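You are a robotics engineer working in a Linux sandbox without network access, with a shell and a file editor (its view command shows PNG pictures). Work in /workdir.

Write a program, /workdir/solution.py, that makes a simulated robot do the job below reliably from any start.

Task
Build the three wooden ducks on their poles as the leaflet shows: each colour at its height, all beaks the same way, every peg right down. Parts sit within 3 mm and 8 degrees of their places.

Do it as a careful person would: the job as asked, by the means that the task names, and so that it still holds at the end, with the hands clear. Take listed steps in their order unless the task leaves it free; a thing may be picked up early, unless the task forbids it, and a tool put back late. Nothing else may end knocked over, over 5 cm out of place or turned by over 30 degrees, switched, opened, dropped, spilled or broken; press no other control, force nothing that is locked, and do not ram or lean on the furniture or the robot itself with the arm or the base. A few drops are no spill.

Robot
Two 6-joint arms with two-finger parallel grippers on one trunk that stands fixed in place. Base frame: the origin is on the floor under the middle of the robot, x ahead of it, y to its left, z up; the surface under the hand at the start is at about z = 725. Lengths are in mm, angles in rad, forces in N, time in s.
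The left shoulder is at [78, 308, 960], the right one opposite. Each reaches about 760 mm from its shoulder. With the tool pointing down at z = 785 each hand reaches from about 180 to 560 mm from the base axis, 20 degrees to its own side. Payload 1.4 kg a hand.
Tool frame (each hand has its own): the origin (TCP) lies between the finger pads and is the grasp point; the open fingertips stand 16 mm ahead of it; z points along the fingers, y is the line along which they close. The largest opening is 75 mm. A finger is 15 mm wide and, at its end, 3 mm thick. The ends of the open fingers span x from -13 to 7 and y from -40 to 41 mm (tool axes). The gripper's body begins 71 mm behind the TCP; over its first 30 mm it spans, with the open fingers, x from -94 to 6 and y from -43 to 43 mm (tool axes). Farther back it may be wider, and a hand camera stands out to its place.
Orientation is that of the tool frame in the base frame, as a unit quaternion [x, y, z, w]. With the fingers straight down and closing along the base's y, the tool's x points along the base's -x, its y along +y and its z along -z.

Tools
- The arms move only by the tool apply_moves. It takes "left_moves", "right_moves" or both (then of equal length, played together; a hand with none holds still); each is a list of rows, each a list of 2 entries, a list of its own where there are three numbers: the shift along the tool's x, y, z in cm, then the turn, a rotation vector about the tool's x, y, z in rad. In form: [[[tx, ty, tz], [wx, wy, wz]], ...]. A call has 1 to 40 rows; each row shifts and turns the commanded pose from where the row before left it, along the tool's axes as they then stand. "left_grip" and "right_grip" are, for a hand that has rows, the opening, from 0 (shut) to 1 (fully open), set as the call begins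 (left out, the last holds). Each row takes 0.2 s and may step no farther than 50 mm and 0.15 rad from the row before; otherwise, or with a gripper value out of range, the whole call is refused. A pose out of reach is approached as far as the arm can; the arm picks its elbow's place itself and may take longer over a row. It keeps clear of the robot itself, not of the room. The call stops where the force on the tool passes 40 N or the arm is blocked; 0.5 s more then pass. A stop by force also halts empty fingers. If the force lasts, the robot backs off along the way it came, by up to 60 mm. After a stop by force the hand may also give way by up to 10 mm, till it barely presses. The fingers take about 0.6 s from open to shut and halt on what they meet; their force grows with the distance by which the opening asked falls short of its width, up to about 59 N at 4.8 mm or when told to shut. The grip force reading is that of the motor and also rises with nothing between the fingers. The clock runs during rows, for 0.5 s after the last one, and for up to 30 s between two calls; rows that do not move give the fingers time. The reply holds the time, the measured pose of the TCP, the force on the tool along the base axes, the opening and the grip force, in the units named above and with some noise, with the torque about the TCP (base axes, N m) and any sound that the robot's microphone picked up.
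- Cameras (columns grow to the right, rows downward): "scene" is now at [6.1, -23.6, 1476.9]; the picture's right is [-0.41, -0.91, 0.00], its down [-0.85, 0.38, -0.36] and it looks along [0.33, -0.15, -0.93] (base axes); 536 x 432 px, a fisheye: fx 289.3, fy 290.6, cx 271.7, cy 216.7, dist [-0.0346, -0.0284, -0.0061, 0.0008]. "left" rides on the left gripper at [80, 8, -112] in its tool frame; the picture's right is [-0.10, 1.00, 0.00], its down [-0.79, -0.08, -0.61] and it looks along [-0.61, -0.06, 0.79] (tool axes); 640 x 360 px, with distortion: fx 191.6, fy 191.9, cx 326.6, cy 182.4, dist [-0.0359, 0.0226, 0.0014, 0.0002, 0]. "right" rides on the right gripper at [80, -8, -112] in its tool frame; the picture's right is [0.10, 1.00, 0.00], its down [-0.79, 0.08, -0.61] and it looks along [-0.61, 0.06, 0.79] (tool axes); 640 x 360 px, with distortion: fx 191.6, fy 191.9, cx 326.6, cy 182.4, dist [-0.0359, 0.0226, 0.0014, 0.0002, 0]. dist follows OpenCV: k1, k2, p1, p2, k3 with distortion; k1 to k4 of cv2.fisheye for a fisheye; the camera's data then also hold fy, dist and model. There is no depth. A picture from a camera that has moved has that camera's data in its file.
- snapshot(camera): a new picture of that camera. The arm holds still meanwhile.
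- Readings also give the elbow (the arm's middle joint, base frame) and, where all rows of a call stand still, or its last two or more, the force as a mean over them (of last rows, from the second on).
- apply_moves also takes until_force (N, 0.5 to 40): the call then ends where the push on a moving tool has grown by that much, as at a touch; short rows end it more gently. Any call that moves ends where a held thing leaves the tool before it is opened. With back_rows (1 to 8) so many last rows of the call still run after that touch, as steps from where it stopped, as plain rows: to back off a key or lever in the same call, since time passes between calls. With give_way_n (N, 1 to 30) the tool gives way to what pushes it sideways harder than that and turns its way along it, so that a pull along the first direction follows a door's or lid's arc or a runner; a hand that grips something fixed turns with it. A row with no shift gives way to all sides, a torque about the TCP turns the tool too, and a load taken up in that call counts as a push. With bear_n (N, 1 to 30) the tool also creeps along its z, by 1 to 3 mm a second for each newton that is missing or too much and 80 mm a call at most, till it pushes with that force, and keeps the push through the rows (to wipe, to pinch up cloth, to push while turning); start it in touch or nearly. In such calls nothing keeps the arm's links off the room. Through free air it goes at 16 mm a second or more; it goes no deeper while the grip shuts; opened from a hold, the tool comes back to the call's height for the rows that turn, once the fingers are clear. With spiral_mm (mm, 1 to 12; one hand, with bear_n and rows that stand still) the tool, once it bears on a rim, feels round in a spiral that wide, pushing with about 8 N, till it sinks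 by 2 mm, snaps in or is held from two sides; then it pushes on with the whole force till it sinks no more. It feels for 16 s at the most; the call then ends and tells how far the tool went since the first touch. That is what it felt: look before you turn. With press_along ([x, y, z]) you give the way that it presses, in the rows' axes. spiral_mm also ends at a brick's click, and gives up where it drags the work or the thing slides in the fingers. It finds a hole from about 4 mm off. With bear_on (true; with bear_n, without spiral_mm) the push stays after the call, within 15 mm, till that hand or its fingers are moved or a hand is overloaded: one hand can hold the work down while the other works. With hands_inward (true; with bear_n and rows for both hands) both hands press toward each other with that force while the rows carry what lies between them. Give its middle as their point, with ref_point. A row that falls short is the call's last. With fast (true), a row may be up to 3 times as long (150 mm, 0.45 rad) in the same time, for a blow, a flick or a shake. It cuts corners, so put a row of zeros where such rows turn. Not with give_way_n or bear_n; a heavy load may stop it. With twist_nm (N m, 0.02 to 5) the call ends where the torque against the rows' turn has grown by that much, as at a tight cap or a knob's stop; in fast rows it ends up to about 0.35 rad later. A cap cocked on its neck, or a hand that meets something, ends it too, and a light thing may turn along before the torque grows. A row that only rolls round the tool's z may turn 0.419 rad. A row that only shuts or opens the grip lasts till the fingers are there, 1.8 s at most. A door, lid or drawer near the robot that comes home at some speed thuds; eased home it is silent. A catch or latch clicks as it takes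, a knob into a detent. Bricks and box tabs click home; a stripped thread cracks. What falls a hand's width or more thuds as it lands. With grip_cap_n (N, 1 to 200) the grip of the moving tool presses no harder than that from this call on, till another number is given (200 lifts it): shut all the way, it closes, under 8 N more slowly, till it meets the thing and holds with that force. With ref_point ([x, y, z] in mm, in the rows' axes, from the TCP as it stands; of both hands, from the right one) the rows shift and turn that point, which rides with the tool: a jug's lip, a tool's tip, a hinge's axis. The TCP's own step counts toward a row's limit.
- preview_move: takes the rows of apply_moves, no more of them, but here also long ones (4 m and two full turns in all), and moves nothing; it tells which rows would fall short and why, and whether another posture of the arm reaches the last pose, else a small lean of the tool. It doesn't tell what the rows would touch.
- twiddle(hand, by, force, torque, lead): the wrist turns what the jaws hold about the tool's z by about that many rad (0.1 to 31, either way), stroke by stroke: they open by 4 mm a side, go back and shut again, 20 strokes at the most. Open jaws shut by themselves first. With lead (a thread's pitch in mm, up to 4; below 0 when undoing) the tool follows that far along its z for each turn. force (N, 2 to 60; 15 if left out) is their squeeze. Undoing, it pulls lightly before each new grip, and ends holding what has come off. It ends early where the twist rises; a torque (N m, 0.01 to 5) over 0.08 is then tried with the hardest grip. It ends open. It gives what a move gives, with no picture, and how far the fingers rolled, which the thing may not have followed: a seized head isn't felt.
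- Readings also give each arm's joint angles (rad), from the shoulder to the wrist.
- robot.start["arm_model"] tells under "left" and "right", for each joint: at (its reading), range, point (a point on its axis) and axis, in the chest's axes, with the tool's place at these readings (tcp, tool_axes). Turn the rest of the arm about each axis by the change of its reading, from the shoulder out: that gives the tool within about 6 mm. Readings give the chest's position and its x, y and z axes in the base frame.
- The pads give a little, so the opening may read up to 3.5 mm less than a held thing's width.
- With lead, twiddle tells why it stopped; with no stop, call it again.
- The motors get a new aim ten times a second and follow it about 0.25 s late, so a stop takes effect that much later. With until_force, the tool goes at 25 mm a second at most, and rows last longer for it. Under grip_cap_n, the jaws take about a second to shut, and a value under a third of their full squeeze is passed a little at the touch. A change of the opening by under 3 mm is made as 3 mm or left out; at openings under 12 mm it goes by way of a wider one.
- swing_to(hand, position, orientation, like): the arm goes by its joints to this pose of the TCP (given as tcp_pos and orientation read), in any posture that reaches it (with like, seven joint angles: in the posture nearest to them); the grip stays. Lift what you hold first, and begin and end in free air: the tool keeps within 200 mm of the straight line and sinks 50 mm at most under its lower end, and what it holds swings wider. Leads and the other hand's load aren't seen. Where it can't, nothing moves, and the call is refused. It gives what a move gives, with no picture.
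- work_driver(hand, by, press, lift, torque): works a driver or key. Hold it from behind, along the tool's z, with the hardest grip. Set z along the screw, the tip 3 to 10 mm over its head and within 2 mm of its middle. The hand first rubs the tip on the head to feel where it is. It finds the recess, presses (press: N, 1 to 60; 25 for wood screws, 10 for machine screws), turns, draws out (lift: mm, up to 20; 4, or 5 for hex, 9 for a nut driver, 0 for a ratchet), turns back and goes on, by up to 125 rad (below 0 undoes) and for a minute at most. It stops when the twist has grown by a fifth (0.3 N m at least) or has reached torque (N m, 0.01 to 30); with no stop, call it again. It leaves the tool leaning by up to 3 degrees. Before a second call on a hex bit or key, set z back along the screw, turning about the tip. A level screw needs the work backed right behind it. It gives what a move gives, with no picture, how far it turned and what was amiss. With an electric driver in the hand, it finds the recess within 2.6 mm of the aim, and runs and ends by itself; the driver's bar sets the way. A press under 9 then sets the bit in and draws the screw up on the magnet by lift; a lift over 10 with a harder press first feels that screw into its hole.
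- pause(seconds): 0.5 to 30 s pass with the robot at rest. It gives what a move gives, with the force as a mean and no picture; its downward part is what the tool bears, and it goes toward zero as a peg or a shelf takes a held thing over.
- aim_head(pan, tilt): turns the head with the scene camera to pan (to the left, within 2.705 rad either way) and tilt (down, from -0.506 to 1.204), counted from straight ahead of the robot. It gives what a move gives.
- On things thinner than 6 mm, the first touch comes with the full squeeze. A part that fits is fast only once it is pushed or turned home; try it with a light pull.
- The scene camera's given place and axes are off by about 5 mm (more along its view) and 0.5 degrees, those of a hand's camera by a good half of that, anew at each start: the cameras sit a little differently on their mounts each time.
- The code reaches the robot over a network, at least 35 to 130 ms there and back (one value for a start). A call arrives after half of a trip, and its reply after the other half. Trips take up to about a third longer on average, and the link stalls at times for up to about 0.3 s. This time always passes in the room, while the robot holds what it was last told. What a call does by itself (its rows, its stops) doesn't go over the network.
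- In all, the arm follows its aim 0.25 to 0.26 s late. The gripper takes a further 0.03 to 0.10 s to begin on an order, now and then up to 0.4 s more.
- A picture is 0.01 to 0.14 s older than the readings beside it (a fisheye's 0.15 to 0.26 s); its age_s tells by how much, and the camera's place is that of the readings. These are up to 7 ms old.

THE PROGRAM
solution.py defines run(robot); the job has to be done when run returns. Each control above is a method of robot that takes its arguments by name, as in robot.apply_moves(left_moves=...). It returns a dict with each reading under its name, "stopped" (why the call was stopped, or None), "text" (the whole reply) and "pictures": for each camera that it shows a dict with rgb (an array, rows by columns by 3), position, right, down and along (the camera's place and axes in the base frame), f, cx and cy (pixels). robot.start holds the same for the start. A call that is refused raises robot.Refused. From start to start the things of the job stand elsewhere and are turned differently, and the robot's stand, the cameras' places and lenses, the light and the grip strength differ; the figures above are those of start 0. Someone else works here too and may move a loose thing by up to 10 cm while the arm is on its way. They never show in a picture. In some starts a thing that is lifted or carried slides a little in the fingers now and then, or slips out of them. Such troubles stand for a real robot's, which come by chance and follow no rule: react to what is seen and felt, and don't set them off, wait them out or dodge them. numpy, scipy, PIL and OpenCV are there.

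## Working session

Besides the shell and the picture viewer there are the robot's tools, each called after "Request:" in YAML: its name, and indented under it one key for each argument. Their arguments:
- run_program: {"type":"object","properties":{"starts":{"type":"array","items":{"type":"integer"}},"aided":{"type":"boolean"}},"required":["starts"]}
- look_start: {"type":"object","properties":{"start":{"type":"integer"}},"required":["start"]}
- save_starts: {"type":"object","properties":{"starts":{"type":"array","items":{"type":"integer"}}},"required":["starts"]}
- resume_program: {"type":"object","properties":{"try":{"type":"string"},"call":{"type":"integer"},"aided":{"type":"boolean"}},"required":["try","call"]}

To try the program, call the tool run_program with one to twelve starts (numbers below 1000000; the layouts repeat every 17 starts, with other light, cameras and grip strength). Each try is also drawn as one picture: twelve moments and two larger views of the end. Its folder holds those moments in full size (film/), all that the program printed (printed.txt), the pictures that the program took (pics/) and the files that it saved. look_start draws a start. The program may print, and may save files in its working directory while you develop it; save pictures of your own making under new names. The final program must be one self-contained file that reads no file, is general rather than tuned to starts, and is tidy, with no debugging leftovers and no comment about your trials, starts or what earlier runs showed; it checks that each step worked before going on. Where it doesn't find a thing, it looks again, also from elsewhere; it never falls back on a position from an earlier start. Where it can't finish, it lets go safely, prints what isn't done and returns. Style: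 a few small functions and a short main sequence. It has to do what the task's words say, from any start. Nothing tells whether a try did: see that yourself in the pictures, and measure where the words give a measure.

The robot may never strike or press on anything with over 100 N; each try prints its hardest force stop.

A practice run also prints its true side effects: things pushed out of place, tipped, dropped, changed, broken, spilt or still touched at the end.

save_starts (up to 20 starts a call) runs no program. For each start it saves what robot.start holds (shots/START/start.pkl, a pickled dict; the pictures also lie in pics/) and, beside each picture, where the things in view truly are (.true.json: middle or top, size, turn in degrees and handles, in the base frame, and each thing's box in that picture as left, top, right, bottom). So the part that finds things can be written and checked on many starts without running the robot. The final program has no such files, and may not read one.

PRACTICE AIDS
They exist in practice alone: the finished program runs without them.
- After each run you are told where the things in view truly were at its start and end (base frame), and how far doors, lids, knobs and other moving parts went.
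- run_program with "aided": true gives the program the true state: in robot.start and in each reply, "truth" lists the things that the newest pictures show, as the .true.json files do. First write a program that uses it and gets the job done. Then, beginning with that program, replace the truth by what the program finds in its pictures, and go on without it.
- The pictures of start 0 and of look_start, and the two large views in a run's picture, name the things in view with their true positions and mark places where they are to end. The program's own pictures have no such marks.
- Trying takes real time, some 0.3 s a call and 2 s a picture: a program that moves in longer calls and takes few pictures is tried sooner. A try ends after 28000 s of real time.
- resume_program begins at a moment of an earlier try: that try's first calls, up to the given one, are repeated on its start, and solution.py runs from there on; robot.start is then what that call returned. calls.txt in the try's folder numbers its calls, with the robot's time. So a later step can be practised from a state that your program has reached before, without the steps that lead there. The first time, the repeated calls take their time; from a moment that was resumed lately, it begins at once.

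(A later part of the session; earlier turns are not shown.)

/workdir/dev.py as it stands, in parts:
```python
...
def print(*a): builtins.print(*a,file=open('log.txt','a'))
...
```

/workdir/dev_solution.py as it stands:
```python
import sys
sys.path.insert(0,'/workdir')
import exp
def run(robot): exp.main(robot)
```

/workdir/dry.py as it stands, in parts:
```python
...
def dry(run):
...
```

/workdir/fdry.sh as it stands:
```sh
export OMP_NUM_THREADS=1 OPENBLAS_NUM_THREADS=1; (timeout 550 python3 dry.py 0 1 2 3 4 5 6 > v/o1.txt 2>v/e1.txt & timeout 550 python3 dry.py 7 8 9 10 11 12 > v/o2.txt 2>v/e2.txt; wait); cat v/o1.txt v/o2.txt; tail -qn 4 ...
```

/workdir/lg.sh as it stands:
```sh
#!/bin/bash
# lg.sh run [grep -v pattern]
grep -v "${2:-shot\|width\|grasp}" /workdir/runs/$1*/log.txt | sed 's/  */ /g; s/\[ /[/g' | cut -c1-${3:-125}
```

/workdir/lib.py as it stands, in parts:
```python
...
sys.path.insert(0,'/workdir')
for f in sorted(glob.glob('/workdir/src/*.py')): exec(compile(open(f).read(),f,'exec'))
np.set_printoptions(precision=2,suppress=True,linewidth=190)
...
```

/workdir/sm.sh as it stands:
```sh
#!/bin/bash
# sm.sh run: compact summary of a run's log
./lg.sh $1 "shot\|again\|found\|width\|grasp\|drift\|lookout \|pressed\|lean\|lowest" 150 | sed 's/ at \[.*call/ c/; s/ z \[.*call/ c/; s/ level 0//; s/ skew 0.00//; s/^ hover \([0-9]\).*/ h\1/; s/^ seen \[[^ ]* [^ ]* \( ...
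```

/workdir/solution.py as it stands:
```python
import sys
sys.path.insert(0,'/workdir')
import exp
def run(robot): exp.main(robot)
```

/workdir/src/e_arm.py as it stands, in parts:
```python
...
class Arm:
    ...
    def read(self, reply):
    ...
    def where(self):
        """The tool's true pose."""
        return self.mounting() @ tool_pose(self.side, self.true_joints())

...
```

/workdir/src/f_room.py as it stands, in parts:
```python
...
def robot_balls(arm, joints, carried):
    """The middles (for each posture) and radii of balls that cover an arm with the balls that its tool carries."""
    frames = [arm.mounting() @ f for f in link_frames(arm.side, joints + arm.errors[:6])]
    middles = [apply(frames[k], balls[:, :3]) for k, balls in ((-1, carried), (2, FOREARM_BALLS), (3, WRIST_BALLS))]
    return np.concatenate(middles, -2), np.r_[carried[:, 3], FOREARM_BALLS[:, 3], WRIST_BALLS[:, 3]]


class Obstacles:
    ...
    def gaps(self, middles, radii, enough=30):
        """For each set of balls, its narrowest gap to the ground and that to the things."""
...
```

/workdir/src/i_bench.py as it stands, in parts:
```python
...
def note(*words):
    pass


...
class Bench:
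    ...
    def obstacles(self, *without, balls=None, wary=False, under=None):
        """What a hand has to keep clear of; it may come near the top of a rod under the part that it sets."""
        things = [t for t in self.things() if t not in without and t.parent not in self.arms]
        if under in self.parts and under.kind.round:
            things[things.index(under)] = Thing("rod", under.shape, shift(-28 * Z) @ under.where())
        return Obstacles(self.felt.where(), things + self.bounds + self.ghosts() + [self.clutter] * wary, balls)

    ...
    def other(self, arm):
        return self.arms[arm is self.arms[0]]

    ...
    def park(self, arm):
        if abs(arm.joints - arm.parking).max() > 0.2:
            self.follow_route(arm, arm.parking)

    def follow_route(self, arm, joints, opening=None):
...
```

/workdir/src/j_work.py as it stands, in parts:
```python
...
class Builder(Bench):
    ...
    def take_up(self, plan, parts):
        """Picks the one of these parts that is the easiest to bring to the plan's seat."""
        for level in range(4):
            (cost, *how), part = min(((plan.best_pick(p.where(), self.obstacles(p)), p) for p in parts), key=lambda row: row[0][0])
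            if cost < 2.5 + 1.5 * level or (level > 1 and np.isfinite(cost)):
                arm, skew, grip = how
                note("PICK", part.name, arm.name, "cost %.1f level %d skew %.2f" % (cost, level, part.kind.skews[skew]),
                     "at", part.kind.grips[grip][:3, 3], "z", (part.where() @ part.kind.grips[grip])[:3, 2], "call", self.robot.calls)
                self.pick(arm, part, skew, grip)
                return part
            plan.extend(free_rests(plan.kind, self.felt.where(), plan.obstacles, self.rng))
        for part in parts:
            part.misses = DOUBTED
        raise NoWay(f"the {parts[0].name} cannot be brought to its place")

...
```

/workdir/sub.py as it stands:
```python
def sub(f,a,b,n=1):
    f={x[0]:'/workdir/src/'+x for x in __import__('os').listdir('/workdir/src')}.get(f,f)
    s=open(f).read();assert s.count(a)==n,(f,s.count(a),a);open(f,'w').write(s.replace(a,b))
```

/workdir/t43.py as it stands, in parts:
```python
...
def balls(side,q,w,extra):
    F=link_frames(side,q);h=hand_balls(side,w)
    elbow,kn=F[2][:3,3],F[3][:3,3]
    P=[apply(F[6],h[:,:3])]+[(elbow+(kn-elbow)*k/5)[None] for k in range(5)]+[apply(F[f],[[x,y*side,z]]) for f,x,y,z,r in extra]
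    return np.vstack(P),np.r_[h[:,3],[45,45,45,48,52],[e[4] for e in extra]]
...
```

```bash
cd /workdir && bash fdry.sh
```

```text
20 62s  spR0.4 mpR0.1 lpR0.2h57 rbL3.8 rbR1.4 NOLOOK bbL3.0 bbL0.5 ybL4.0 ybL0.2 nnR0.2 nnR0.8g13 !!the neck cannot be brought to its place nnR5.2 nnR0.5 hhL0.8 hhL3.6 hhR2.1g0 hhL4.9 hhR0.4
17 42s  spR0.5 mpR0.1 lpR0.2h57 rbL1.3 bbL2.6 bbL0.2 ybL2.5 ybR1.0 nnR0.2 nnR0.7g13 nnR0.7 hhL1.6 hhR3.6 hhR2.1g0 hhL2.3 hhR0.4
18 15s  spL1.1 mpR0.1 lpR0.2h57 rbL4.7 rbR1.9 bbL2.8 !!the right arm finds no clear way bbL2.8 !!the right arm finds no clear way bbL2.8 !!the right arm finds no clear way
19 46s  spR0.5 mpR0.1 lpR0.2h57 rbR5.1 rbL1.8 bbL3.2 bbL0.6 ybL3.3 ybL0.9 nnL0.2 nnR0.7g13 nnR0.7 hhL0.7 hhL3.8 hhR2.1g0 hhL2.5 hhL0.4
21 32s  spR0.4 mpR0.1 lpR0.2h57 rbL3.1 rbL0.6 bbL2.9 bbL0.3 ybR3.2 ybL0.1 nnR0.5 nnR0.7g13 nnR1.8 hhL1.1 hhL3.6 hhR2.1g0 hhL2.4 hhR0.5
23 24s  spL0.4 mpL0.1 lpL0.2h57 rbL0.7 bbR1.4 ybL1.0 nnL0.2 nnR0.7g13 nnL1.3 hhL0.6 hhL1.1 hhL2.1 hhL0.4
24 42s  spR0.5 mpR0.1 lpR0.2h57 rbL2.8 rbR0.2 NOLOOK bbL2.9 bbL0.2 ybL3.1 ybL0.7 nnR0.3 nnR1.4g13 nnR4.2 nnR0.6 hhL0.8 hhR2.6g-1 hhL2.5 hhR0.4
26 37s  spR0.5 mpR0.1 lpR0.2h57 rbL0.7 bbL2.3 bbR0.7 ybL1.4 nnL0.2 nnR0.7g13 nnR0.2 hhL0.8 hhL2.3 hhR0.8 hhL1.9 hhL0.4
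27 49s  spR0.5 mpR0.1 lpR0.2h57 rbL3.4 rbL0.9 bbL3.5 bbL1.1 ybL2.7 ybL0.3 nnL0.2 nnR1.1g13 nnR1.0 hhL2.1 hhL0.4 hhL3.8 hhR2.1g0 hhL4.1 hhR1.1
28 16s  spR0.5 mpR0.1 lpR0.2h57 rbL4.4 rbR0.7 bbL3.5 !!the right arm finds no clear way bbL3.4 !!the right arm finds no clear way bbL3.4 !!the right arm finds no clear way
29 106s  spR0.5 mpR0.1 lpR0.2h57 rbL2.2 rbL0.7 bbR1.1 ybR2.6 nnR0.2 nnR0.7g13 nnR0.4 hhL1.3 hhL4.1 hhR2.1g0 hhL4.1 hhR0.4
31 49s  spL0.9 mpR0.1 lpR0.2h57 rbL4.5 rbL1.9 bbL3.0 bbL0.6 ybL3.3 ybL0.9 nnL0.2 nnR0.7g13 nnR0.4 hhL0.7 hhL3.7 hhR2.2g0 hhL3.4 hhL0.4
32 32s  spR0.6 mpR0.1 lpR0.2h57 rbL1.1 bbL2.3 bbR0.7 ybL0.8 nnL0.2 nnR0.7g13 nnR0.4 hhL0.7 hhL2.4 hhR0.9 hhL1.9
```

```bash
cd /workdir && cat > t45.py <<'EOF'
import sys;a=sys.argv[1:];sys.argv=sys.argv[:1]
from dry import *
_f=lib.find_route
def f(arm,goal,balls,obstacles,rng):
    try: return _f(arm,goal,balls,obstacles,rng)
    except NoWay:
        m,r=robot_balls(arm,np.array([arm.joints,goal]),balls);print(arm.name,arm.joints,arm.where()[:3,3],arm.where()[:3,2],obstacles.gaps(m,r),'other tcp',obstacles.balls[0][0],'wrist',obstacles.balls[0][-3],'own wrist',m[0,-3]);raise
lib.find_route=f
dry(RUNS[int(a[0])])
EOF
python3 t45.py 2; python3 t45.py 9
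```

```text
right [ 0.9   1.33  1.27 -1.03  2.46  1.57] [552.01 161.68 845.65] [1.   0.01 0.  ] (array([30., 30.]), array([30., 30.])) other tcp [594.91 -90.62 877.68] wrist [ 475.55  -66.06 1021.63] own wrist [386.32 115.43 845.65]
right [ 0.9   1.33  1.27 -1.03  2.46  1.57] [552.01 161.68 845.65] [1.   0.01 0.  ] (array([30., 30.]), array([30., 30.])) other tcp [594.91 -90.62 877.68] wrist [ 475.55  -66.06 1021.63] own wrist [386.32 115.43 845.65]
right [ 0.9   1.33  1.27 -1.03  2.46  1.57] [552.01 161.68 845.65] [1.   0.01 0.  ] (array([30., 30.]), array([30., 30.])) other tcp [594.91 -90.62 877.68] wrist [ 475.55  -66.06 1021.63] own wrist [386.32 115.43 845.65]
18 16s  spL1.1 mpR0.1 lpR0.2h57 rbL4.7 rbR1.9 bbL2.8 !!the right arm finds no clear way bbL2.8 !!the right arm finds no clear way bbL2.8 !!the right arm finds no clear way
right [ 1.02  1.34  1.24 -1.01  2.77  1.57] [509.83 167.66 845.65] [ 0.98 -0.18 -0.  ] (array([30., 30.]), array([30., 30.])) other tcp [519.29 -43.59 942.4 ] wrist [ 377.39  -66.4  1064.52] own wrist [338.38 153.62 845.65]
right [ 1.02  1.34  1.24 -1.01  2.77  1.57] [509.83 167.66 845.65] [ 0.98 -0.18 -0.  ] (array([30., 30.]), array([30., 30.])) other tcp [519.29 -43.59 942.4 ] wrist [ 377.39  -66.4  1064.52] own wrist [338.38 153.62 845.65]
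right [ 1.02  1.34  1.24 -1.01  2.77  1.57] [509.83 167.66 845.65] [ 0.98 -0.18 -0.  ] (array([30., 30.]), array([30., 30.])) other tcp [519.29 -43.59 942.4 ] wrist [ 377.39  -66.4  1064.52] own wrist [338.38 153.62 845.65]
28 14s  spR0.5 mpR0.1 lpR0.2h57 rbL4.4 rbR0.7 bbL3.5 !!the right arm finds no clear way bbL3.4 !!the right arm finds no clear way bbL3.4 !!the right arm finds no clear way
```

```bash
cd /workdir && python3 - <<'EOF'
from sub import sub
sub('i','''    def park(self, arm):
        if abs(arm.joints - arm.parking).max() > 0.2:
            self.follow_route(arm, arm.parking)
''','''    def park(self, arm):
        """Takes an arm out of the way, after the other one if that bars its way."""
        if abs(arm.joints - arm.parking).max() > 0.2:
            try:
                self.follow_route(arm, arm.parking)
            except NoWay:
                for mover in (self.other(arm), arm):
                    self.follow_route(mover, mover.parking)
''')
EOF
python3 t45.py 2 | tail -1; cat > build.py <<'EOF'
# builds the self-contained program from src/, without the notes
import glob,ast,re,sys
s=''.join(open(f).read() for f in sorted(glob.glob('/workdir/src/*.py')));lines=s.split('\n');drop=set()
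for n in ast.walk(ast.parse(s)):
    if isinstance(n,ast.Expr) and isinstance(n.value,ast.Call) and getattr(n.value.func,'id','')=='note': drop|=set(range(n.lineno-1,n.end_lineno))
    if isinstance(n,ast.FunctionDef) and n.name in('note','twist'): drop|=set(range(n.lineno-1,n.end_lineno+(2 if n.name=='note' else 1)))
s='\n'.join(l for k,l in enumerate(lines) if k not in drop)
s=re.sub(r'\n+# -----',r'\n\n\n# -----',s)
compile(s,'solution','exec');assert 'note(' not in s and 'robot.calls' not in s
open(sys.argv[1] if len(sys.argv)>1 else '/workdir/final.py','w').write(s);print(s.count('\n'),'lines')
EOF
python3 build.py; python3 -m pyflakes final.py 2>&1 | head; cp dev_solution.py solution.py
```

```text
18 30s  spL1.1 mpR0.1 lpR0.2h57 rbL4.7 rbR1.9 bbL2.8 bbL0.4 ybL3.1 ybL0.7 nnL0.2 nnR0.7g13 nnR1.3 hhL0.4 hhL3.7 hhR2.2g-1 hhL2.5 hhL0.6
1768 lines
python3.13: No module named pyflakes
```

Request:
run_program:
  starts: [5,8,2,3,4,12,1]
  aided: true

```text
start 5: the program ran to its end; ended at 1410 s after 621 calls; force stops 0; side effects: none; picture: runs/035_start5/film.png
truly, at the start (base frame, mm): short pole middle [350.0, -245.0, 783.0], turned -90.0 degrees; red duck body middle [474.0, 271.0, 750.0], turned -127.0 degrees; duck neck middle [293.0, -103.0, 753.0], turned 77.0 degrees; duck head middle [394.0, 413.0, 743.0], turned 144.0 degrees; long pole middle [350.0, -305.0, 813.0], turned -90.0 degrees; yellow duck body middle [338.0, 148.0, 750.0], turned -42.0 degrees; duck neck middle [315.0, -333.0, 762.0], turned -79.0 degrees; duck head middle [460.0, 439.0, 743.0], turned -160.0 degrees; middle pole middle [350.0, -185.0, 798.0], turned -90.0 degrees; blue duck body middle [323.0, 288.0, 750.0], turned 16.0 degrees; duck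 neck middle [478.0, -386.0, 753.0], turned -39.0 degrees; duck head middle [333.0, 429.0, 743.0], turned -81.0 degrees; walnut stand middle [460.0, 35.0, 749.0], turned -90.0 degrees; duck kit board middle [450.0, 35.0, 736.0], turned -90.0 degrees
truly, at the end (base frame, mm): short pole middle [460.0, 132.0, 799.0], turned -90.0 degrees; red duck body middle [460.0, 125.0, 850.0], turned -90.0 degrees; duck neck middle [459.0, 152.0, 876.0], turned 179.0 degrees; duck head middle [460.0, -33.0, 933.0], turned -89.0 degrees; long pole middle [460.0, 35.0, 829.0], turned -1.0 degrees; yellow duck body middle [460.0, 28.0, 910.0], turned -92.0 degrees; duck neck middle [461.0, 54.0, 936.0], turned -92.0 degrees; duck head middle [460.0, 161.0, 903.0], turned -92.0 degrees; middle pole middle [460.0, -62.0, 814.0], turned 0.0 degrees; blue duck body middle [460.0, -69.0, 880.0], turned -90.0 degrees; duck neck middle [460.0, -42.0, 906.0], turned -89.0 degrees; duck head middle [461.0, 64.0, 963.0], turned -92.0 degrees; ginger sweet carton left flap middle [574.0, -730.0, 941.0], turned to 100.0 degrees (shut 0.0, open 108.0)
truly, parts that move: ginger sweet carton left flap turns from 0 (shut) to 108 (open) degrees: 100 at the start, 100 to 100 on the way, 100 at the end; ginger sweet carton back flap turns from 0 (shut) to 108 (open) degrees: 106 at the start, 106 to 106 on the way, 106 at the end
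Trying again: the fingers did not get to the neck
Trying again: the right arm did not get there: it fell short
Trying again: the fingers did not get to the neck
Trying again: the head cannot be brought to its place

start 8: the program ran to its end; ended at 1181 s after 501 calls; force stops 0; side effects: none; picture: runs/035_start8/film.png
truly, at the start (base frame, mm): short pole middle [400.0, -295.0, 783.0], turned -90.0 degrees; red duck body middle [489.0, 284.0, 750.0], turned 175.0 degrees; duck neck middle [359.0, -34.0, 762.0], turned -19.0 degrees; duck head middle [342.0, 242.0, 734.0], turned -100.0 degrees; long pole middle [400.0, -355.0, 813.0], turned -90.0 degrees; yellow duck body middle [384.0, 67.0, 750.0], turned 0.0 degrees; duck neck middle [534.0, -357.0, 762.0], turned -134.0 degrees; duck head middle [359.0, 333.0, 743.0], turned -118.0 degrees; middle pole middle [400.0, -235.0, 798.0], turned -90.0 degrees; blue duck body middle [494.0, 222.0, 750.0], turned -15.0 degrees; duck neck middle [369.0, -432.0, 753.0], turned 27.0 degrees; duck head middle [388.0, 173.0, 743.0], turned 27.0 degrees; walnut stand middle [510.0, -15.0, 749.0], turned -90.0 degrees; duck kit board middle [500.0, -15.0, 736.0], turned -90.0 degrees
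truly, at the end (base frame, mm): short pole middle [510.0, 82.0, 799.0], turned -92.0 degrees; red duck body middle [510.0, 76.0, 850.0], turned -94.0 degrees; duck neck middle [512.0, 101.0, 876.0], turned 85.0 degrees; duck head middle [512.0, -83.0, 933.0], turned -92.0 degrees; long pole middle [510.0, -15.0, 829.0], turned -89.0 degrees; yellow duck body middle [510.0, -22.0, 910.0], turned -89.0 degrees; duck neck middle [510.0, 4.0, 936.0], turned -89.0 degrees; duck head middle [512.0, 111.0, 903.0], turned -95.0 degrees; middle pole middle [510.0, -112.0, 814.0], turned -91.0 degrees; blue duck body middle [510.0, -118.0, 880.0], turned -92.0 degrees; duck neck middle [511.0, -92.0, 906.0], turned 178.0 degrees; duck head middle [510.0, 13.0, 963.0], turned -89.0 degrees
truly, parts that move: ginger sweet carton back flap turns from 0 (shut) to 108 (open) degrees: 106 at the start, 106 to 106 on the way, 106 at the end; ginger sweet carton left flap turns from 0 (shut) to 108 (open) degrees: 100 at the start, 100 to 100 on the way, 100 at the end
Trying again: the head has slid in the fingers, or its seat has moved

start 2: the program ran to its end; ended at 1454 s after 599 calls; force stops 0; side effects: none; picture: runs/035_start2/film.png
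truly, at the start (base frame, mm): short pole middle [450.0, -245.0, 783.0], turned -90.0 degrees; red duck body middle [382.0, 79.0, 736.0], turned 90.0 degrees; duck neck middle [447.0, -114.0, 762.0], turned 158.0 degrees; duck head middle [456.0, 356.0, 743.0], turned -112.0 degrees; long pole middle [450.0, -305.0, 813.0], turned -90.0 degrees; yellow duck body middle [389.0, 218.0, 741.0], turned 96.0 degrees; duck neck middle [465.0, -361.0, 762.0], turned 18.0 degrees; duck head middle [387.0, 434.0, 738.0], turned 13.0 degrees; middle pole middle [450.0, -185.0, 798.0], turned -90.0 degrees; blue duck body middle [586.0, 286.0, 750.0], turned 3.0 degrees; duck neck middle [493.0, -212.0, 762.0], turned 146.0 degrees; duck head middle [395.0, 345.0, 734.0], turned -105.0 degrees; walnut stand middle [560.0, 35.0, 749.0], turned -90.0 degrees; duck kit board middle [550.0, 35.0, 736.0], turned -90.0 degrees
truly, at the end (base frame, mm): short pole middle [559.0, 131.0, 799.0], turned -90.0 degrees; red duck body middle [559.0, 125.0, 850.0], turned -90.0 degrees; duck neck middle [559.0, 151.0, 876.0], turned 179.0 degrees; duck head middle [560.0, 161.0, 903.0], turned -92.0 degrees; long pole middle [560.0, 34.0, 829.0], turned -90.0 degrees; yellow duck body middle [559.0, 28.0, 910.0], turned -90.0 degrees; duck neck middle [561.0, -43.0, 906.0], turned 90.0 degrees; duck head middle [560.0, -33.0, 933.0], turned -89.0 degrees; middle pole middle [560.0, -63.0, 814.0], turned -90.0 degrees; blue duck body middle [560.0, -69.0, 880.0], turned -91.0 degrees; duck neck middle [560.0, 54.0, 936.0], turned -92.0 degrees; duck head middle [560.0, 63.0, 963.0], turned -92.0 degrees
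truly, parts that move: ginger sweet carton back flap turns from 0 (shut) to 108 (open) degrees: 106 at the start, 106 to 106 on the way, 106 at the end; ginger sweet carton left flap turns from 0 (shut) to 108 (open) degrees: 100 at the start, 100 to 100 on the way, 100 at the end
Trying again: the red body is not where it was
Trying again: there is no place to lay the neck down
Trying again: the neck cannot be brought to its place

start 3: the program ran to its end; ended at 1964 s after 826 calls; force stops 0; side effects: none; picture: runs/035_start3/film.png
truly, at the start (base frame, mm): short pole middle [450.0, -395.0, 783.0], turned -90.0 degrees; red duck body middle [403.0, -10.0, 750.0], turned -147.0 degrees; duck neck middle [399.0, -352.0, 753.0], turned 12.0 degrees; duck head middle [487.0, 178.0, 743.0], turned -158.0 degrees; long pole middle [450.0, -455.0, 813.0], turned -90.0 degrees; yellow duck body middle [590.0, 113.0, 750.0], turned 57.0 degrees; duck neck middle [540.0, -517.0, 762.0], turned 103.0 degrees; duck head middle [591.0, 256.0, 743.0], turned -159.0 degrees; middle pole middle [450.0, -335.0, 798.0], turned -90.0 degrees; blue duck body middle [479.0, 69.0, 750.0], turned -177.0 degrees; duck neck middle [577.0, -423.0, 741.0], turned 82.0 degrees; duck head middle [394.0, 272.0, 734.0], turned 94.0 degrees; duck kit board middle [550.0, -115.0, 736.0], turned -90.0 degrees; walnut stand middle [560.0, -115.0, 749.0], turned -90.0 degrees
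truly, at the end (base frame, mm): short pole middle [560.0, -18.0, 799.0], turned -91.0 degrees; red duck body middle [560.0, -25.0, 850.0], turned -91.0 degrees; duck neck middle [559.0, -192.0, 906.0], turned -1.0 degrees; duck head middle [559.0, -182.0, 933.0], turned -91.0 degrees; long pole middle [560.0, -115.0, 829.0], turned -89.0 degrees; yellow duck body middle [560.0, -121.0, 910.0], turned -89.0 degrees; duck neck middle [561.0, 1.0, 876.0], turned 179.0 degrees; duck head middle [561.0, 11.0, 903.0], turned -91.0 degrees; middle pole middle [560.0, -212.0, 814.0], turned -90.0 degrees; blue duck body middle [560.0, -218.0, 880.0], turned -90.0 degrees; duck neck middle [560.0, -95.0, 936.0], turned 179.0 degrees; duck head middle [560.0, -86.0, 963.0], turned -91.0 degrees
truly, parts that move: ginger sweet carton back flap turns from 0 (shut) to 108 (open) degrees: 106 at the start, 106 to 106 on the way, 106 at the end; ginger sweet carton left flap turns from 0 (shut) to 108 (open) degrees: 100 at the start, 100 to 100 on the way, 100 at the end
Trying again: the red body has moved
Trying again: the blue body has slid in the fingers
Trying again: the neck cannot be brought to its place
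Trying again: the head has slid in the fingers, or its seat has moved
Trying again: the head or its seat is not where it should be
Trying again: the head has slid in the fingers, or its seat has moved

start 4: the program ran to its end; ended at 1541 s after 650 calls; force stops 0; side effects: none; picture: runs/035_start4/film.png
truly, at the start (base frame, mm): short pole middle [500.0, -395.0, 783.0], turned -90.0 degrees; red duck body middle [440.0, 196.0, 746.0], turned -179.0 degrees; duck neck middle [627.0, -285.0, 762.0], turned 23.0 degrees; duck head middle [576.0, 307.0, 739.0], turned 118.0 degrees; long pole middle [500.0, -455.0, 813.0], turned -90.0 degrees; yellow duck body middle [564.0, 87.0, 750.0], turned 68.0 degrees; duck neck middle [629.0, -378.0, 762.0], turned 32.0 degrees; duck head middle [495.0, 280.0, 743.0], turned -97.0 degrees; middle pole middle [500.0, -335.0, 798.0], turned -90.0 degrees; blue duck body middle [493.0, -117.0, 750.0], turned 106.0 degrees; duck neck middle [517.0, -510.0, 762.0], turned 61.0 degrees; duck head middle [632.0, 281.0, 743.0], turned -16.0 degrees; duck kit board middle [600.0, -115.0, 736.0], turned -90.0 degrees; walnut stand middle [610.0, -115.0, 749.0], turned -90.0 degrees
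truly, at the end (base frame, mm): short pole middle [610.0, -18.0, 799.0], turned -91.0 degrees; red duck body middle [610.0, -25.0, 850.0], turned -92.0 degrees; duck neck middle [610.0, -96.0, 936.0], turned 0.0 degrees; duck head middle [610.0, -86.0, 963.0], turned -90.0 degrees; long pole middle [610.0, -115.0, 829.0], turned -90.0 degrees; yellow duck body middle [610.0, -122.0, 910.0], turned -90.0 degrees; duck neck middle [610.0, -193.0, 906.0], turned -1.0 degrees; duck head middle [611.0, 11.0, 903.0], turned -92.0 degrees; middle pole middle [610.0, -212.0, 814.0], turned -90.0 degrees; blue duck body middle [609.0, -219.0, 880.0], turned -90.0 degrees; duck neck middle [611.0, 1.0, 876.0], turned 178.0 degrees; duck head middle [610.0, -183.0, 933.0], turned -91.0 degrees
truly, parts that move: ginger sweet carton back flap turns from 0 (shut) to 108 (open) degrees: 106 at the start, 106 to 106 on the way, 106 at the end; ginger sweet carton left flap turns from 0 (shut) to 108 (open) degrees: 100 at the start, 100 to 100 on the way, 100 at the end
Trying again: the head has slid in the fingers, or its seat has moved
Trying again: the head cannot be brought to its place
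Trying again: the head cannot be brought to its place

start 12: the program ran to its end; ended at 1812 s after 730 calls; force stops 0; side effects: none; picture: runs/035_start12/film.png
truly, at the start (base frame, mm): short pole middle [400.0, -395.0, 783.0], turned -90.0 degrees; red duck body middle [376.0, 88.0, 750.0], turned 68.0 degrees; duck neck middle [437.0, -302.0, 762.0], turned -169.0 degrees; duck head middle [332.0, 180.0, 734.0], turned -61.0 degrees; long pole middle [400.0, -455.0, 813.0], turned -90.0 degrees; yellow duck body middle [341.0, -156.0, 746.0], turned 149.0 degrees; duck neck middle [460.0, -507.0, 762.0], turned -83.0 degrees; duck head middle [464.0, 317.0, 734.0], turned -17.0 degrees; middle pole middle [400.0, -335.0, 798.0], turned -90.0 degrees; blue duck body middle [358.0, -6.0, 750.0], turned 155.0 degrees; duck neck middle [525.0, -404.0, 762.0], turned 85.0 degrees; duck head middle [398.0, -83.0, 743.0], turned 152.0 degrees; walnut stand middle [510.0, -115.0, 749.0], turned -90.0 degrees; duck kit board middle [500.0, -115.0, 736.0], turned -90.0 degrees
truly, at the end (base frame, mm): short pole middle [505.0, -21.0, 799.0], turned -86.0 degrees; red duck body middle [506.0, -27.0, 850.0], turned -86.0 degrees; duck neck middle [510.0, -98.0, 936.0], turned -172.0 degrees; duck head middle [332.0, 180.0, 734.0], turned -61.0 degrees; long pole middle [512.0, -117.0, 829.0], turned 5.0 degrees; yellow duck body middle [513.0, -123.0, 910.0], turned -84.0 degrees; duck neck middle [504.0, -1.0, 876.0], turned 5.0 degrees; duck head middle [377.0, 95.0, 743.0], turned -97.0 degrees; middle pole middle [520.0, -214.0, 814.0], turned -86.0 degrees; blue duck body middle [520.0, -220.0, 880.0], turned -86.0 degrees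; duck neck middle [519.0, -195.0, 906.0], turned 94.0 degrees; duck head middle [503.0, 8.0, 903.0], turned -86.0 degrees
truly, parts that move: ginger sweet carton back flap turns from 0 (shut) to 108 (open) degrees: 106 at the start, 106 to 106 on the way, 106 at the end; ginger sweet carton left flap turns from 0 (shut) to 108 (open) degrees: 100 at the start, 100 to 100 on the way, 100 at the end
Trying again: the head has moved
Trying again: the head has moved
Trying again: the head has moved
Trying again: the head is not where it was
Trying again: the head or its seat is not where it should be
Trying again: the head or its seat is not where it should be
Trying again: the head has slid in the fingers
Trying again: the head or its seat is not where it should be
Trying again: the head has moved
Trying again: the head has moved
Not done: the head and what goes on it
Not done: the head and what goes on it

start 1: the program ran to its end; ended at 656 s after 252 calls; force stops 0; side effects: none; picture: runs/035_start1/film.png
truly, at the start (base frame, mm): short pole middle [500.0, -245.0, 783.0], turned -90.0 degrees; red duck body middle [463.0, 44.0, 750.0], turned -131.0 degrees; duck neck middle [474.0, -93.0, 762.0], turned -97.0 degrees; duck head middle [616.0, 323.0, 743.0], turned -15.0 degrees; long pole middle [500.0, -305.0, 813.0], turned -90.0 degrees; yellow duck body middle [558.0, 440.0, 750.0], turned -177.0 degrees; duck neck middle [467.0, -330.0, 762.0], turned -125.0 degrees; duck head middle [445.0, 453.0, 734.0], turned -104.0 degrees; middle pole middle [500.0, -185.0, 798.0], turned -90.0 degrees; blue duck body middle [489.0, 355.0, 750.0], turned 115.0 degrees; duck neck middle [652.0, -248.0, 762.0], turned -47.0 degrees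; duck head middle [440.0, 145.0, 738.0], turned -27.0 degrees; walnut stand middle [610.0, 35.0, 749.0], turned -90.0 degrees; duck kit board middle [600.0, 35.0, 736.0], turned -90.0 degrees
truly, at the end (base frame, mm): short pole middle [609.0, 132.0, 799.0], turned -89.0 degrees; red duck body middle [523.0, 10.0, 745.0], turned 119.0 degrees; duck neck middle [474.0, -93.0, 762.0], turned -97.0 degrees; duck head middle [616.0, 323.0, 743.0], turned -15.0 degrees; long pole middle [610.0, 35.0, 829.0], turned -90.0 degrees; yellow duck body middle [558.0, 440.0, 750.0], turned -177.0 degrees; duck neck middle [467.0, -330.0, 762.0], turned -125.0 degrees; duck head middle [445.0, 453.0, 734.0], turned -104.0 degrees; middle pole middle [610.0, -62.0, 814.0], turned -92.0 degrees; blue duck body middle [489.0, 355.0, 750.0], turned 115.0 degrees; duck neck middle [652.0, -248.0, 762.0], turned -47.0 degrees; duck head middle [440.0, 145.0, 738.0], turned -27.0 degrees
truly, parts that move: ginger sweet carton back flap turns from 0 (shut) to 108 (open) degrees: 106 at the start, 106 to 106 on the way, 106 at the end; ginger sweet carton left flap turns from 0 (shut) to 108 (open) degrees: 100 at the start, 100 to 100 on the way, 100 at the end
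Trying again: the red body is not where it was
Trying again: the red body cannot be brought to its place
Trying again: the red body cannot be brought to its place
Trying again: the red body cannot be brought to its place
Trying again: the red body cannot be brought to its place
Trying again: the red body cannot be brought to its place
Trying again: the red body cannot be brought to its place
Trying again: the red body cannot be brought to its place
Trying again: it found no way there; nothing moved
Trying again: it found no way there; nothing moved
Trying again: it found no way there; nothing moved
Trying again: it found no way there; nothing moved
Trying again: it found no way there; nothing moved
Not done: the red body and what goes on it
Not done: the blue body and what goes on it
Not done: the yellow body and what goes on it
```

```bash
cd /workdir; ls runs | tail -8; tail -qn1 runs/035*/log.txt; grep -h "TEXT\|STOP\|DEV" runs/035*/log.txt | cut -c1-200 | head -20; for s in 12 1; do echo == $s; ./sm.sh 035_start$s 300 | sed 's/ opening [^ ]* [^ ]*//' | tail -n +4; done
```

```text
034_start4
035_start1
035_start12
035_start2
035_start3
035_start4
035_start5
035_start8
END calls 247 shots 90 real 724 time 656.4 cpu 196 MB 451
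END calls 730 shots 296 real 1893 time 1811.8 cpu 441 MB 453
END calls 599 shots 257 real 1428 time 1453.8 cpu 291 MB 454
END calls 826 shots 345 real 2033 time 1964.2 cpu 428 MB 457
END calls 650 shots 271 real 1509 time 1541.4 cpu 290 MB 451
END calls 621 shots 274 real 1349 time 1410.3 cpu 242 MB 454
END calls 501 shots 222 real 1246 time 1181.4 cpu 217 MB 452
DEV right [  1.7  -26.78  40.55 -27.96   6.84   9.91]
DEV right [-13.5   15.33 -54.25  42.89  -6.68 -12.88]
DEV right [-15.71 -33.74  43.2  -27.49 -15.33 -12.93]
DEV right [-26.18   6.82 -36.13  49.63   0.17 -27.2 ]
DEV right [ -0.03 -20.4   41.33 -25.7   11.14  18.26]
DEV left [  0.28  13.34 -41.4   19.65  -7.83 -11.4 ]
== 12
P long pole right cost 0.2 c 123 TO 0 0.0 h3 s s s S-2.4 h6 s s s S-1.62 h3 s s s S-2.18 h7 s s s S0.55 h4 s s s S0.22 h2 s s s S-3.4 S-11.4 OK0.87
P red body left cost 2.2 level 1 c 238 TO 3 2.2
P red body left cost 0.7 c 261 TO 0 0.7 h3 S-11.01 OK0.74
P blue body right cost 1.5 c 300 TO 0 1.4 h1 S-10.4 OK0.91
P yellow body right cost 2.4 skew -0.26 c 332 TO 0 1.4DEV right [-13.5 15.33 -54.25 42.89 -6.68 -12.88] h1 S-10.55 OK0.81
P neck right cost 0.3 c 363 TO 0 0.3 h0 s s S-8.98 OK0.78
P neck right cost 0.9 c 402 TO 3 1.0 h1 S-8.77 OK0.78
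P neck right cost 0.4 c 434 TO 3 0.2 h3 s s s S1.41 h1 s S-9. OK0.71
P head right cost 2.1 c 478 TO 18 1.9DEV right [-15.71 -33.74 43.2 -27.49 -15.33 -12.93]
P head left cost 0.6 c 506 TO 0 0.1DEV right [-26.18 6.82 -36.13 49.63 0.17 -27.2 ] h5 s s S-9.33 OK0.57
P head left cost 5.1 level 2 c 549 TO 131 4.1
P head right cost 2.5 level 1 c 574
  MISHAP the head has moved call 580
P head right cost 4.4 level 2 c 584
  MISHAP the head has moved call 586
P head right cost 4.4 level 2 c 589 TO 43 3.6
P head right cost 2.2 c 611
  MISHAP the head has moved call 613
P head right cost 2.0 c 616
  MISHAP the head is not where it was call 620
P head right cost 2.0 c 627 TO 0 1.7
  MISHAP the head or its seat is not where it should be call 646 TO 0 1.6
  MISHAP the head or its seat is not where it should be call 654
  MISHAP the head has slid in the fingers call 660
P head right cost 2.5 level 1 c 675 TO 0 1.7 h0 s s s S0.68
  MISHAP the head or its seat is not where it should be call 701
P head right cost 2.1 c 719
  MISHAP the head has moved call 724
P head right cost 2.4 c 727
  MISHAP the head has moved call 729

== 1
P long pole right cost 0.2 c 111/workdir/runs/035_start1/log.txt: 3 cost 0.0 [599.47 30.08 770. ] c 122/workdir/runs/035_start1/log.txt: hover 3 [1.22 0.79 3.12] [-0.63 -0.23 0. ] [0.2 0.11 0.47]/workdir/runs/035_start1/log.txt: stir [0.15 -0.73 -2.
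P red body left cost 4.3 level 2 c 151/workdir/runs/035_start1/log.txt: 11 cost 5.3 [497.67 51.5 745.44] c 161/workdir/runs/035_start1/log.txt:
P red body right cost 2.0 skew 0.26 c 173/workdir/runs/035_start1/log.txt:
  MISHAP the red body is not where it was call 178/workdir/runs/035_start1/log.txt: LOST red body/workdir/runs/035_start1/log.txt:
  MISHAP the red body cannot be brought to its place call 193/workdir/runs/035_start1/log.txt:
  MISHAP the red body cannot be brought to its place call 201/workdir/runs/035_start1/log.txt:
  MISHAP the red body cannot be brought to its place call 208/workdir/runs/035_start1/log.txt:
  MISHAP the red body cannot be brought to its place call 215/workdir/runs/035_start1/log.txt:
  MISHAP the red body cannot be brought to its place call 222/workdir/runs/035_start1/log.txt:
  MISHAP the red body cannot be brought to its place call 229/workdir/runs/035_start1/log.txt:
  MISHAP the red body cannot be brought to its place call 236/workdir/runs/035_start12/log.txt:DEV right [1.7 -26.78 40.55 -27.96 6.84 9.91]/workdir/runs/035_start12/log.txt:
P short pole right cost 0.4 c 34/workdir/runs/035_start12/log.txt: 3 cost 0.0 [512.18 -16.87 770. ] c 44/workdir/runs/035_start12/log.txt: hover 2 [2.49 1.43 3.7 ] [-0.03 -0.01 0. ] [-0.09 -0.05 -0.15]/workdir/runs/035_start12/log.txt: stir [-0.27 
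P middle pole right cost 0.1 c 66/workdir/runs/035_start12/log.txt: 3 cost 0.1 [513.01 -211.49 770. ] c 77/workdir/runs/035_start12/log.txt: hover 2 [5.74 0.88 4.9 ] [0.7 -0.06 0. ] [-0.45 -0.01 0.12]/workdir/runs/035_start12/log.txt: stir [0.67 -2
P long pole right cost 0.2 c 123/workdir/runs/035_start12/log.txt: 0 cost 0.0 [513.03 -114.01 770. ] c 133/workdir/runs/035_start12/log.txt: hover 3 [3.37 1.33 4.24] [-0.24 -0.13 0. ] [-0.27 0.05 0.22]/workdir/runs/035_start12/log.txt: stir [0.36 -
P red body left cost 2.2 level 1 c 238/workdir/runs/035_start12/log.txt: 3 cost 2.2 [414.87 175.99 736. ] c 249/workdir/runs/035_start12/log.txt:
P red body left cost 0.7 c 261/workdir/runs/035_start12/log.txt: 0 cost 0.7 [508.47 -19.3 840.1 ] c 271/workdir/runs/035_start12/log.txt: hover 3 [0.77 -0.23 0.3 ] [0.58 -0.14 0. ] [0.6 -0.2 1.12]/workdir/runs/035_start12/log.txt: seat [0.34 -0.2
P blue body right cost 1.5 c 300/workdir/runs/035_start12/log.txt: 0 cost 1.4 [521.03 -213.98 870.2 ] c 311/workdir/runs/035_start12/log.txt: hover 1 [1.01 0.56 2.57] [0.4 -0.37 0. ] [0.24 0.21 1.24]/workdir/runs/035_start12/log.txt: seat [0.49 0
P yellow body right cost 2.4 skew -0.26 c 332/workdir/runs/035_start12/log.txt: 0 cost 1.4 [514.7 -116.27 900.13] c 343/workdir/runs/035_start12/log.txt:DEV right [-13.5 15.33 -54.25 42.89 -6.68 -12.88]/workdir/runs/035_start12/log.t
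P neck right cost 0.3 c 363/workdir/runs/035_start12/log.txt: 0 cost 0.3 [507.81 1.3 862.84] c 376/workdir/runs/035_start12/log.txt: hover 0 [1.24 0.76 2.52] [-0.23 -0.04 0. ] [-0.44 0.13 0.95]/workdir/runs/035_start12/log.txt: stir [0.43 -0.17 -1.
P neck right cost 0.9 c 402/workdir/runs/035_start12/log.txt: 3 cost 1.0 [520.62 -192.32 892.84] c 412/workdir/runs/035_start12/log.txt: hover 1 [2.95 0.53 3.73] [0.32 -0.1 0. ] [-0.53 -0.02 0.54]/workdir/runs/035_start12/log.txt: seat [-0.54 -0.45
P neck right cost 0.4 c 434/workdir/runs/035_start12/log.txt: 3 cost 0.2 [514.94 -96.01 922.94] c 445/workdir/runs/035_start12/log.txt: hover 3 [1.77 0.61 1.64] [0.78 0.23 0. ] [-0.23 0.39 -0.51]/workdir/runs/035_start12/log.txt: stir [2.76 1.64 0.
P head right cost 2.1 c 478/workdir/runs/035_start12/log.txt: 18 cost 1.9 [397.48 99.86 736. ] c 489/workdir/runs/035_start12/log.txt:DEV right [-15.71 -33.74 43.2 -27.49 -15.33 -12.93]/workdir/runs/035_start12/log.txt:
P head left cost 0.6 c 506/workdir/runs/035_start12/log.txt: 0 cost 0.1 [505.38 0.66 898.97] c 516/workdir/runs/035_start12/log.txt:DEV right [-26.18 6.82 -36.13 49.63 0.17 -27.2 ]/workdir/runs/035_start12/log.txt: hover 5 [1.7 0.29 4.02] [0.1 -0
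P head left cost 5.1 level 2 c 549/workdir/runs/035_start12/log.txt: 131 cost 4.1 [407.7 -192.86 740.45] c 561/workdir/runs/035_start12/log.txt:
P head right cost 2.5 level 1 c 574/workdir/runs/035_start12/log.txt:
  MISHAP the head has moved call 580/workdir/runs/035_start12/log.txt:
P head right cost 4.4 level 2 c 584/workdir/runs/035_start12/log.txt:
  MISHAP the head has moved call 586/workdir/runs/035_start12/log.txt:
P head right cost 4.4 level 2 c 589/workdir/runs/035_start12/log.txt: 43 cost 3.6 [406.93 -30.56 736. ] c 599/workdir/runs/035_start12/log.txt:
P head right cost 2.2 c 611/workdir/runs/035_start12/log.txt:
  MISHAP the head has moved call 613/workdir/runs/035_start12/log.txt:
P head right cost 2.0 c 616/workdir/runs/035_start12/log.txt:
  MISHAP the head is not where it was call 620/workdir/runs/035_start12/log.txt:
P head right cost 2.0 c 627/workdir/runs/035_start12/log.txt: 0 cost 1.7 [520.72 -193.62 928.32] c 639/workdir/runs/035_start12/log.txt:
  MISHAP the head or its seat is not where it should be call 646/workdir/runs/035_start12/log.txt:TO 0 cost 1.6 [520.95 -193.33 928.3 ] c 649/workdir/runs/035_start12/log.txt:
  MISHAP the head or its seat is not where it should be call 654/workdir/runs/035_start12/log.txt:
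  MISHAP the head has slid in the fingers call 660/workdir/runs/035_start12/log.txt:
P head right cost 2.5 level 1 c 675/workdir/runs/035_start12/log.txt: 0 cost 1.7 [520.52 -193.54 928.92] c 685/workdir/runs/035_start12/log.txt: hover 0 [2.53 0.14 4.35] [-0.29 -0.42 0. ] [-0.46 0. 0.74]/workdir/runs/035_start12/log.txt: stir [0.
  MISHAP the head or its seat is not where it should be call 701/workdir/runs/035_start12/log.txt:
P head right cost 2.1 c 719/workdir/runs/035_start12/log.txt:
  MISHAP the head has moved call 724/workdir/runs/035_start12/log.txt:
P head right cost 2.4 c 727/workdir/runs/035_start12/log.txt:
  MISHAP the head has moved call 729
```

```bash
cd /workdir && ls && wc -l src/*.py && df -h . | tail -1 && ls runs | tail -20 && cat lg.sh sm.sh lib.py
```

```text
__pycache__
ba.py
bak
bt.py
build.py
calib.pkl
cams.pkl
dev.py
dev_solution.py
dry.py
exp.py
exp2.py
exp3.py
f29.sh
fdry.sh
final.py
kin.py
layouts.py
lg.sh
lib.py
masks.pkl
old
ov.py
pics
plot.py
poses.pkl
reach.py
replay.py
runs
s3.py
shots
show.py
sm.sh
sol_build.py
solution.py
src
start0
sub.py
t13.py
t14.py
t15.py
t16.py
t17.py
t20.py
t21.py
t22.py
t23.py
t24.py
t25.py
t26.py
t27.py
t28.py
t29.py
t3.py
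t30.py
t31.py
t32.py
t33.py
t34.py
t35.py
t36.py
t37.py
t38.py
t39.py
t40.py
t41.py
t42.py
t43.py
t44.py
t45.py
t5.py
t6.py
t7.py
t8.py
v
views8.pkl
vis.py
zo.py
  127 src/a_geom.py
  120 src/b_shapes.py
  143 src/c_view.py
  127 src/d_map.py
  151 src/e_arm.py
   61 src/f_room.py
  243 src/g_plan.py
  171 src/h_find.py
  286 src/i_bench.py
  357 src/j_work.py
 1786 total
/dev/vda        252G  9.1G   73G  12% /
030_start16
030_start5
030_start8
031_start13
032_start2
032_start3
032_start4
032_start5
032_start6
032_start8
033_start5
033_start8
034_start4
035_start1
035_start12
035_start2
035_start3
035_start4
035_start5
035_start8
#!/bin/bash
# lg.sh run [grep -v pattern]
grep -v "${2:-shot\|width\|grasp}" /workdir/runs/$1*/log.txt | sed 's/  */ /g; s/\[ /[/g' | cut -c1-${3:-125}
#!/bin/bash
# sm.sh run: compact summary of a run's log
./lg.sh $1 "shot\|again\|found\|width\|grasp\|drift\|lookout \|pressed\|lean\|lowest" 150 | sed 's/ at \[.*call/ c/; s/ z \[.*call/ c/; s/ level 0//; s/ skew 0.00//; s/^ hover \([0-9]\).*/ h\1/; s/^ seen \[[^ ]* [^ ]* \([^] ]*\).*/ \1/; s/^ seat \[[^ ]* [^ ]* \([^] ]*\).*/ S\1/; s/^ stir.*/ s/; s/^ after \([^ ]*\).*/ OK\1/; s/^\(TO [0-9]* \)cost \([^ ]*\).*/ \1\2/' | tr '\n' ';' | sed 's/PICK/\nP/g; s/MISHAP/\n  MISHAP/g; s/;//g' | cut -c1-${2:-300}; echo
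import glob,sys,pickle,builtins,os,time
sys.path.insert(0,'/workdir')
for f in sorted(glob.glob('/workdir/src/*.py')): exec(compile(open(f).read(),f,'exec'))
np.set_printoptions(precision=2,suppress=True,linewidth=190)
from plot import *
def log(*a): builtins.print(*a,file=open('log.txt','a'))
def draw(view,things,solids,sc=2):
    im=cv2.resize(np.clip(view.image[:,:,::-1],0,255).astype(np.uint8),None,fx=sc,fy=sc,interpolation=cv2.INTER_CUBIC).copy()
    for t in things:
        o=Outline(view,t.shape,t.where(),view.hands*(t.name!='finger')+[(s.shape,s.where(),s.blur) for s in solids if s is not t])
        for u in (view.project(o.point,t.where())+.5)*sc-.5: cv2.circle(im,tuple(np.round(u*16).astype(int)),9,(255,0,255) if t.name!='finger' else (0,255,255),-1,cv2.LINE_AA,4)
    return im
def load(run,i): return pickle.load(open(glob.glob(f'/workdir/runs/{run}*')[0]+f'/shot{i:03d}.pkl','rb'))
import io
def _reg():
    r={n:v for n,v in globals().items() if isinstance(v,Shape)}
    for n,k in KINDS.items(): r['K'+n]=k;r['S'+n]=k.shape
    for s in FINGERS: r['F%d'%s]=FINGERS[s]
    return r
def dump_state(b,extra,path):
    ids={id(v):n for n,v in _reg().items()};ids[id(b.robot)]='robot'
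    class P(pickle.Pickler):
        def persistent_id(s,o): return 'view' if isinstance(o,View) else ids.get(id(o))
    P(open(path,'wb')).dump((b,extra))
def load_state(run,i):
    """the builder just before shot i, and (arms, watched, options) of that look; the robot gives the saved shots"""
    class R:
        n=i;calls=0
        def snapshot(s,camera): p=load(run,s.n);s.n+=1;assert p['cam']==camera;return {'pictures':{camera:p}}
    reg=dict(_reg(),robot=R(),view=None)
    class U(pickle.Unpickler):
        def persistent_load(s,k): return reg[k]
    return U(open(glob.glob(f'/workdir/runs/{run}*')[0]+f'/st{i:03d}.pkl','rb')).load()
```

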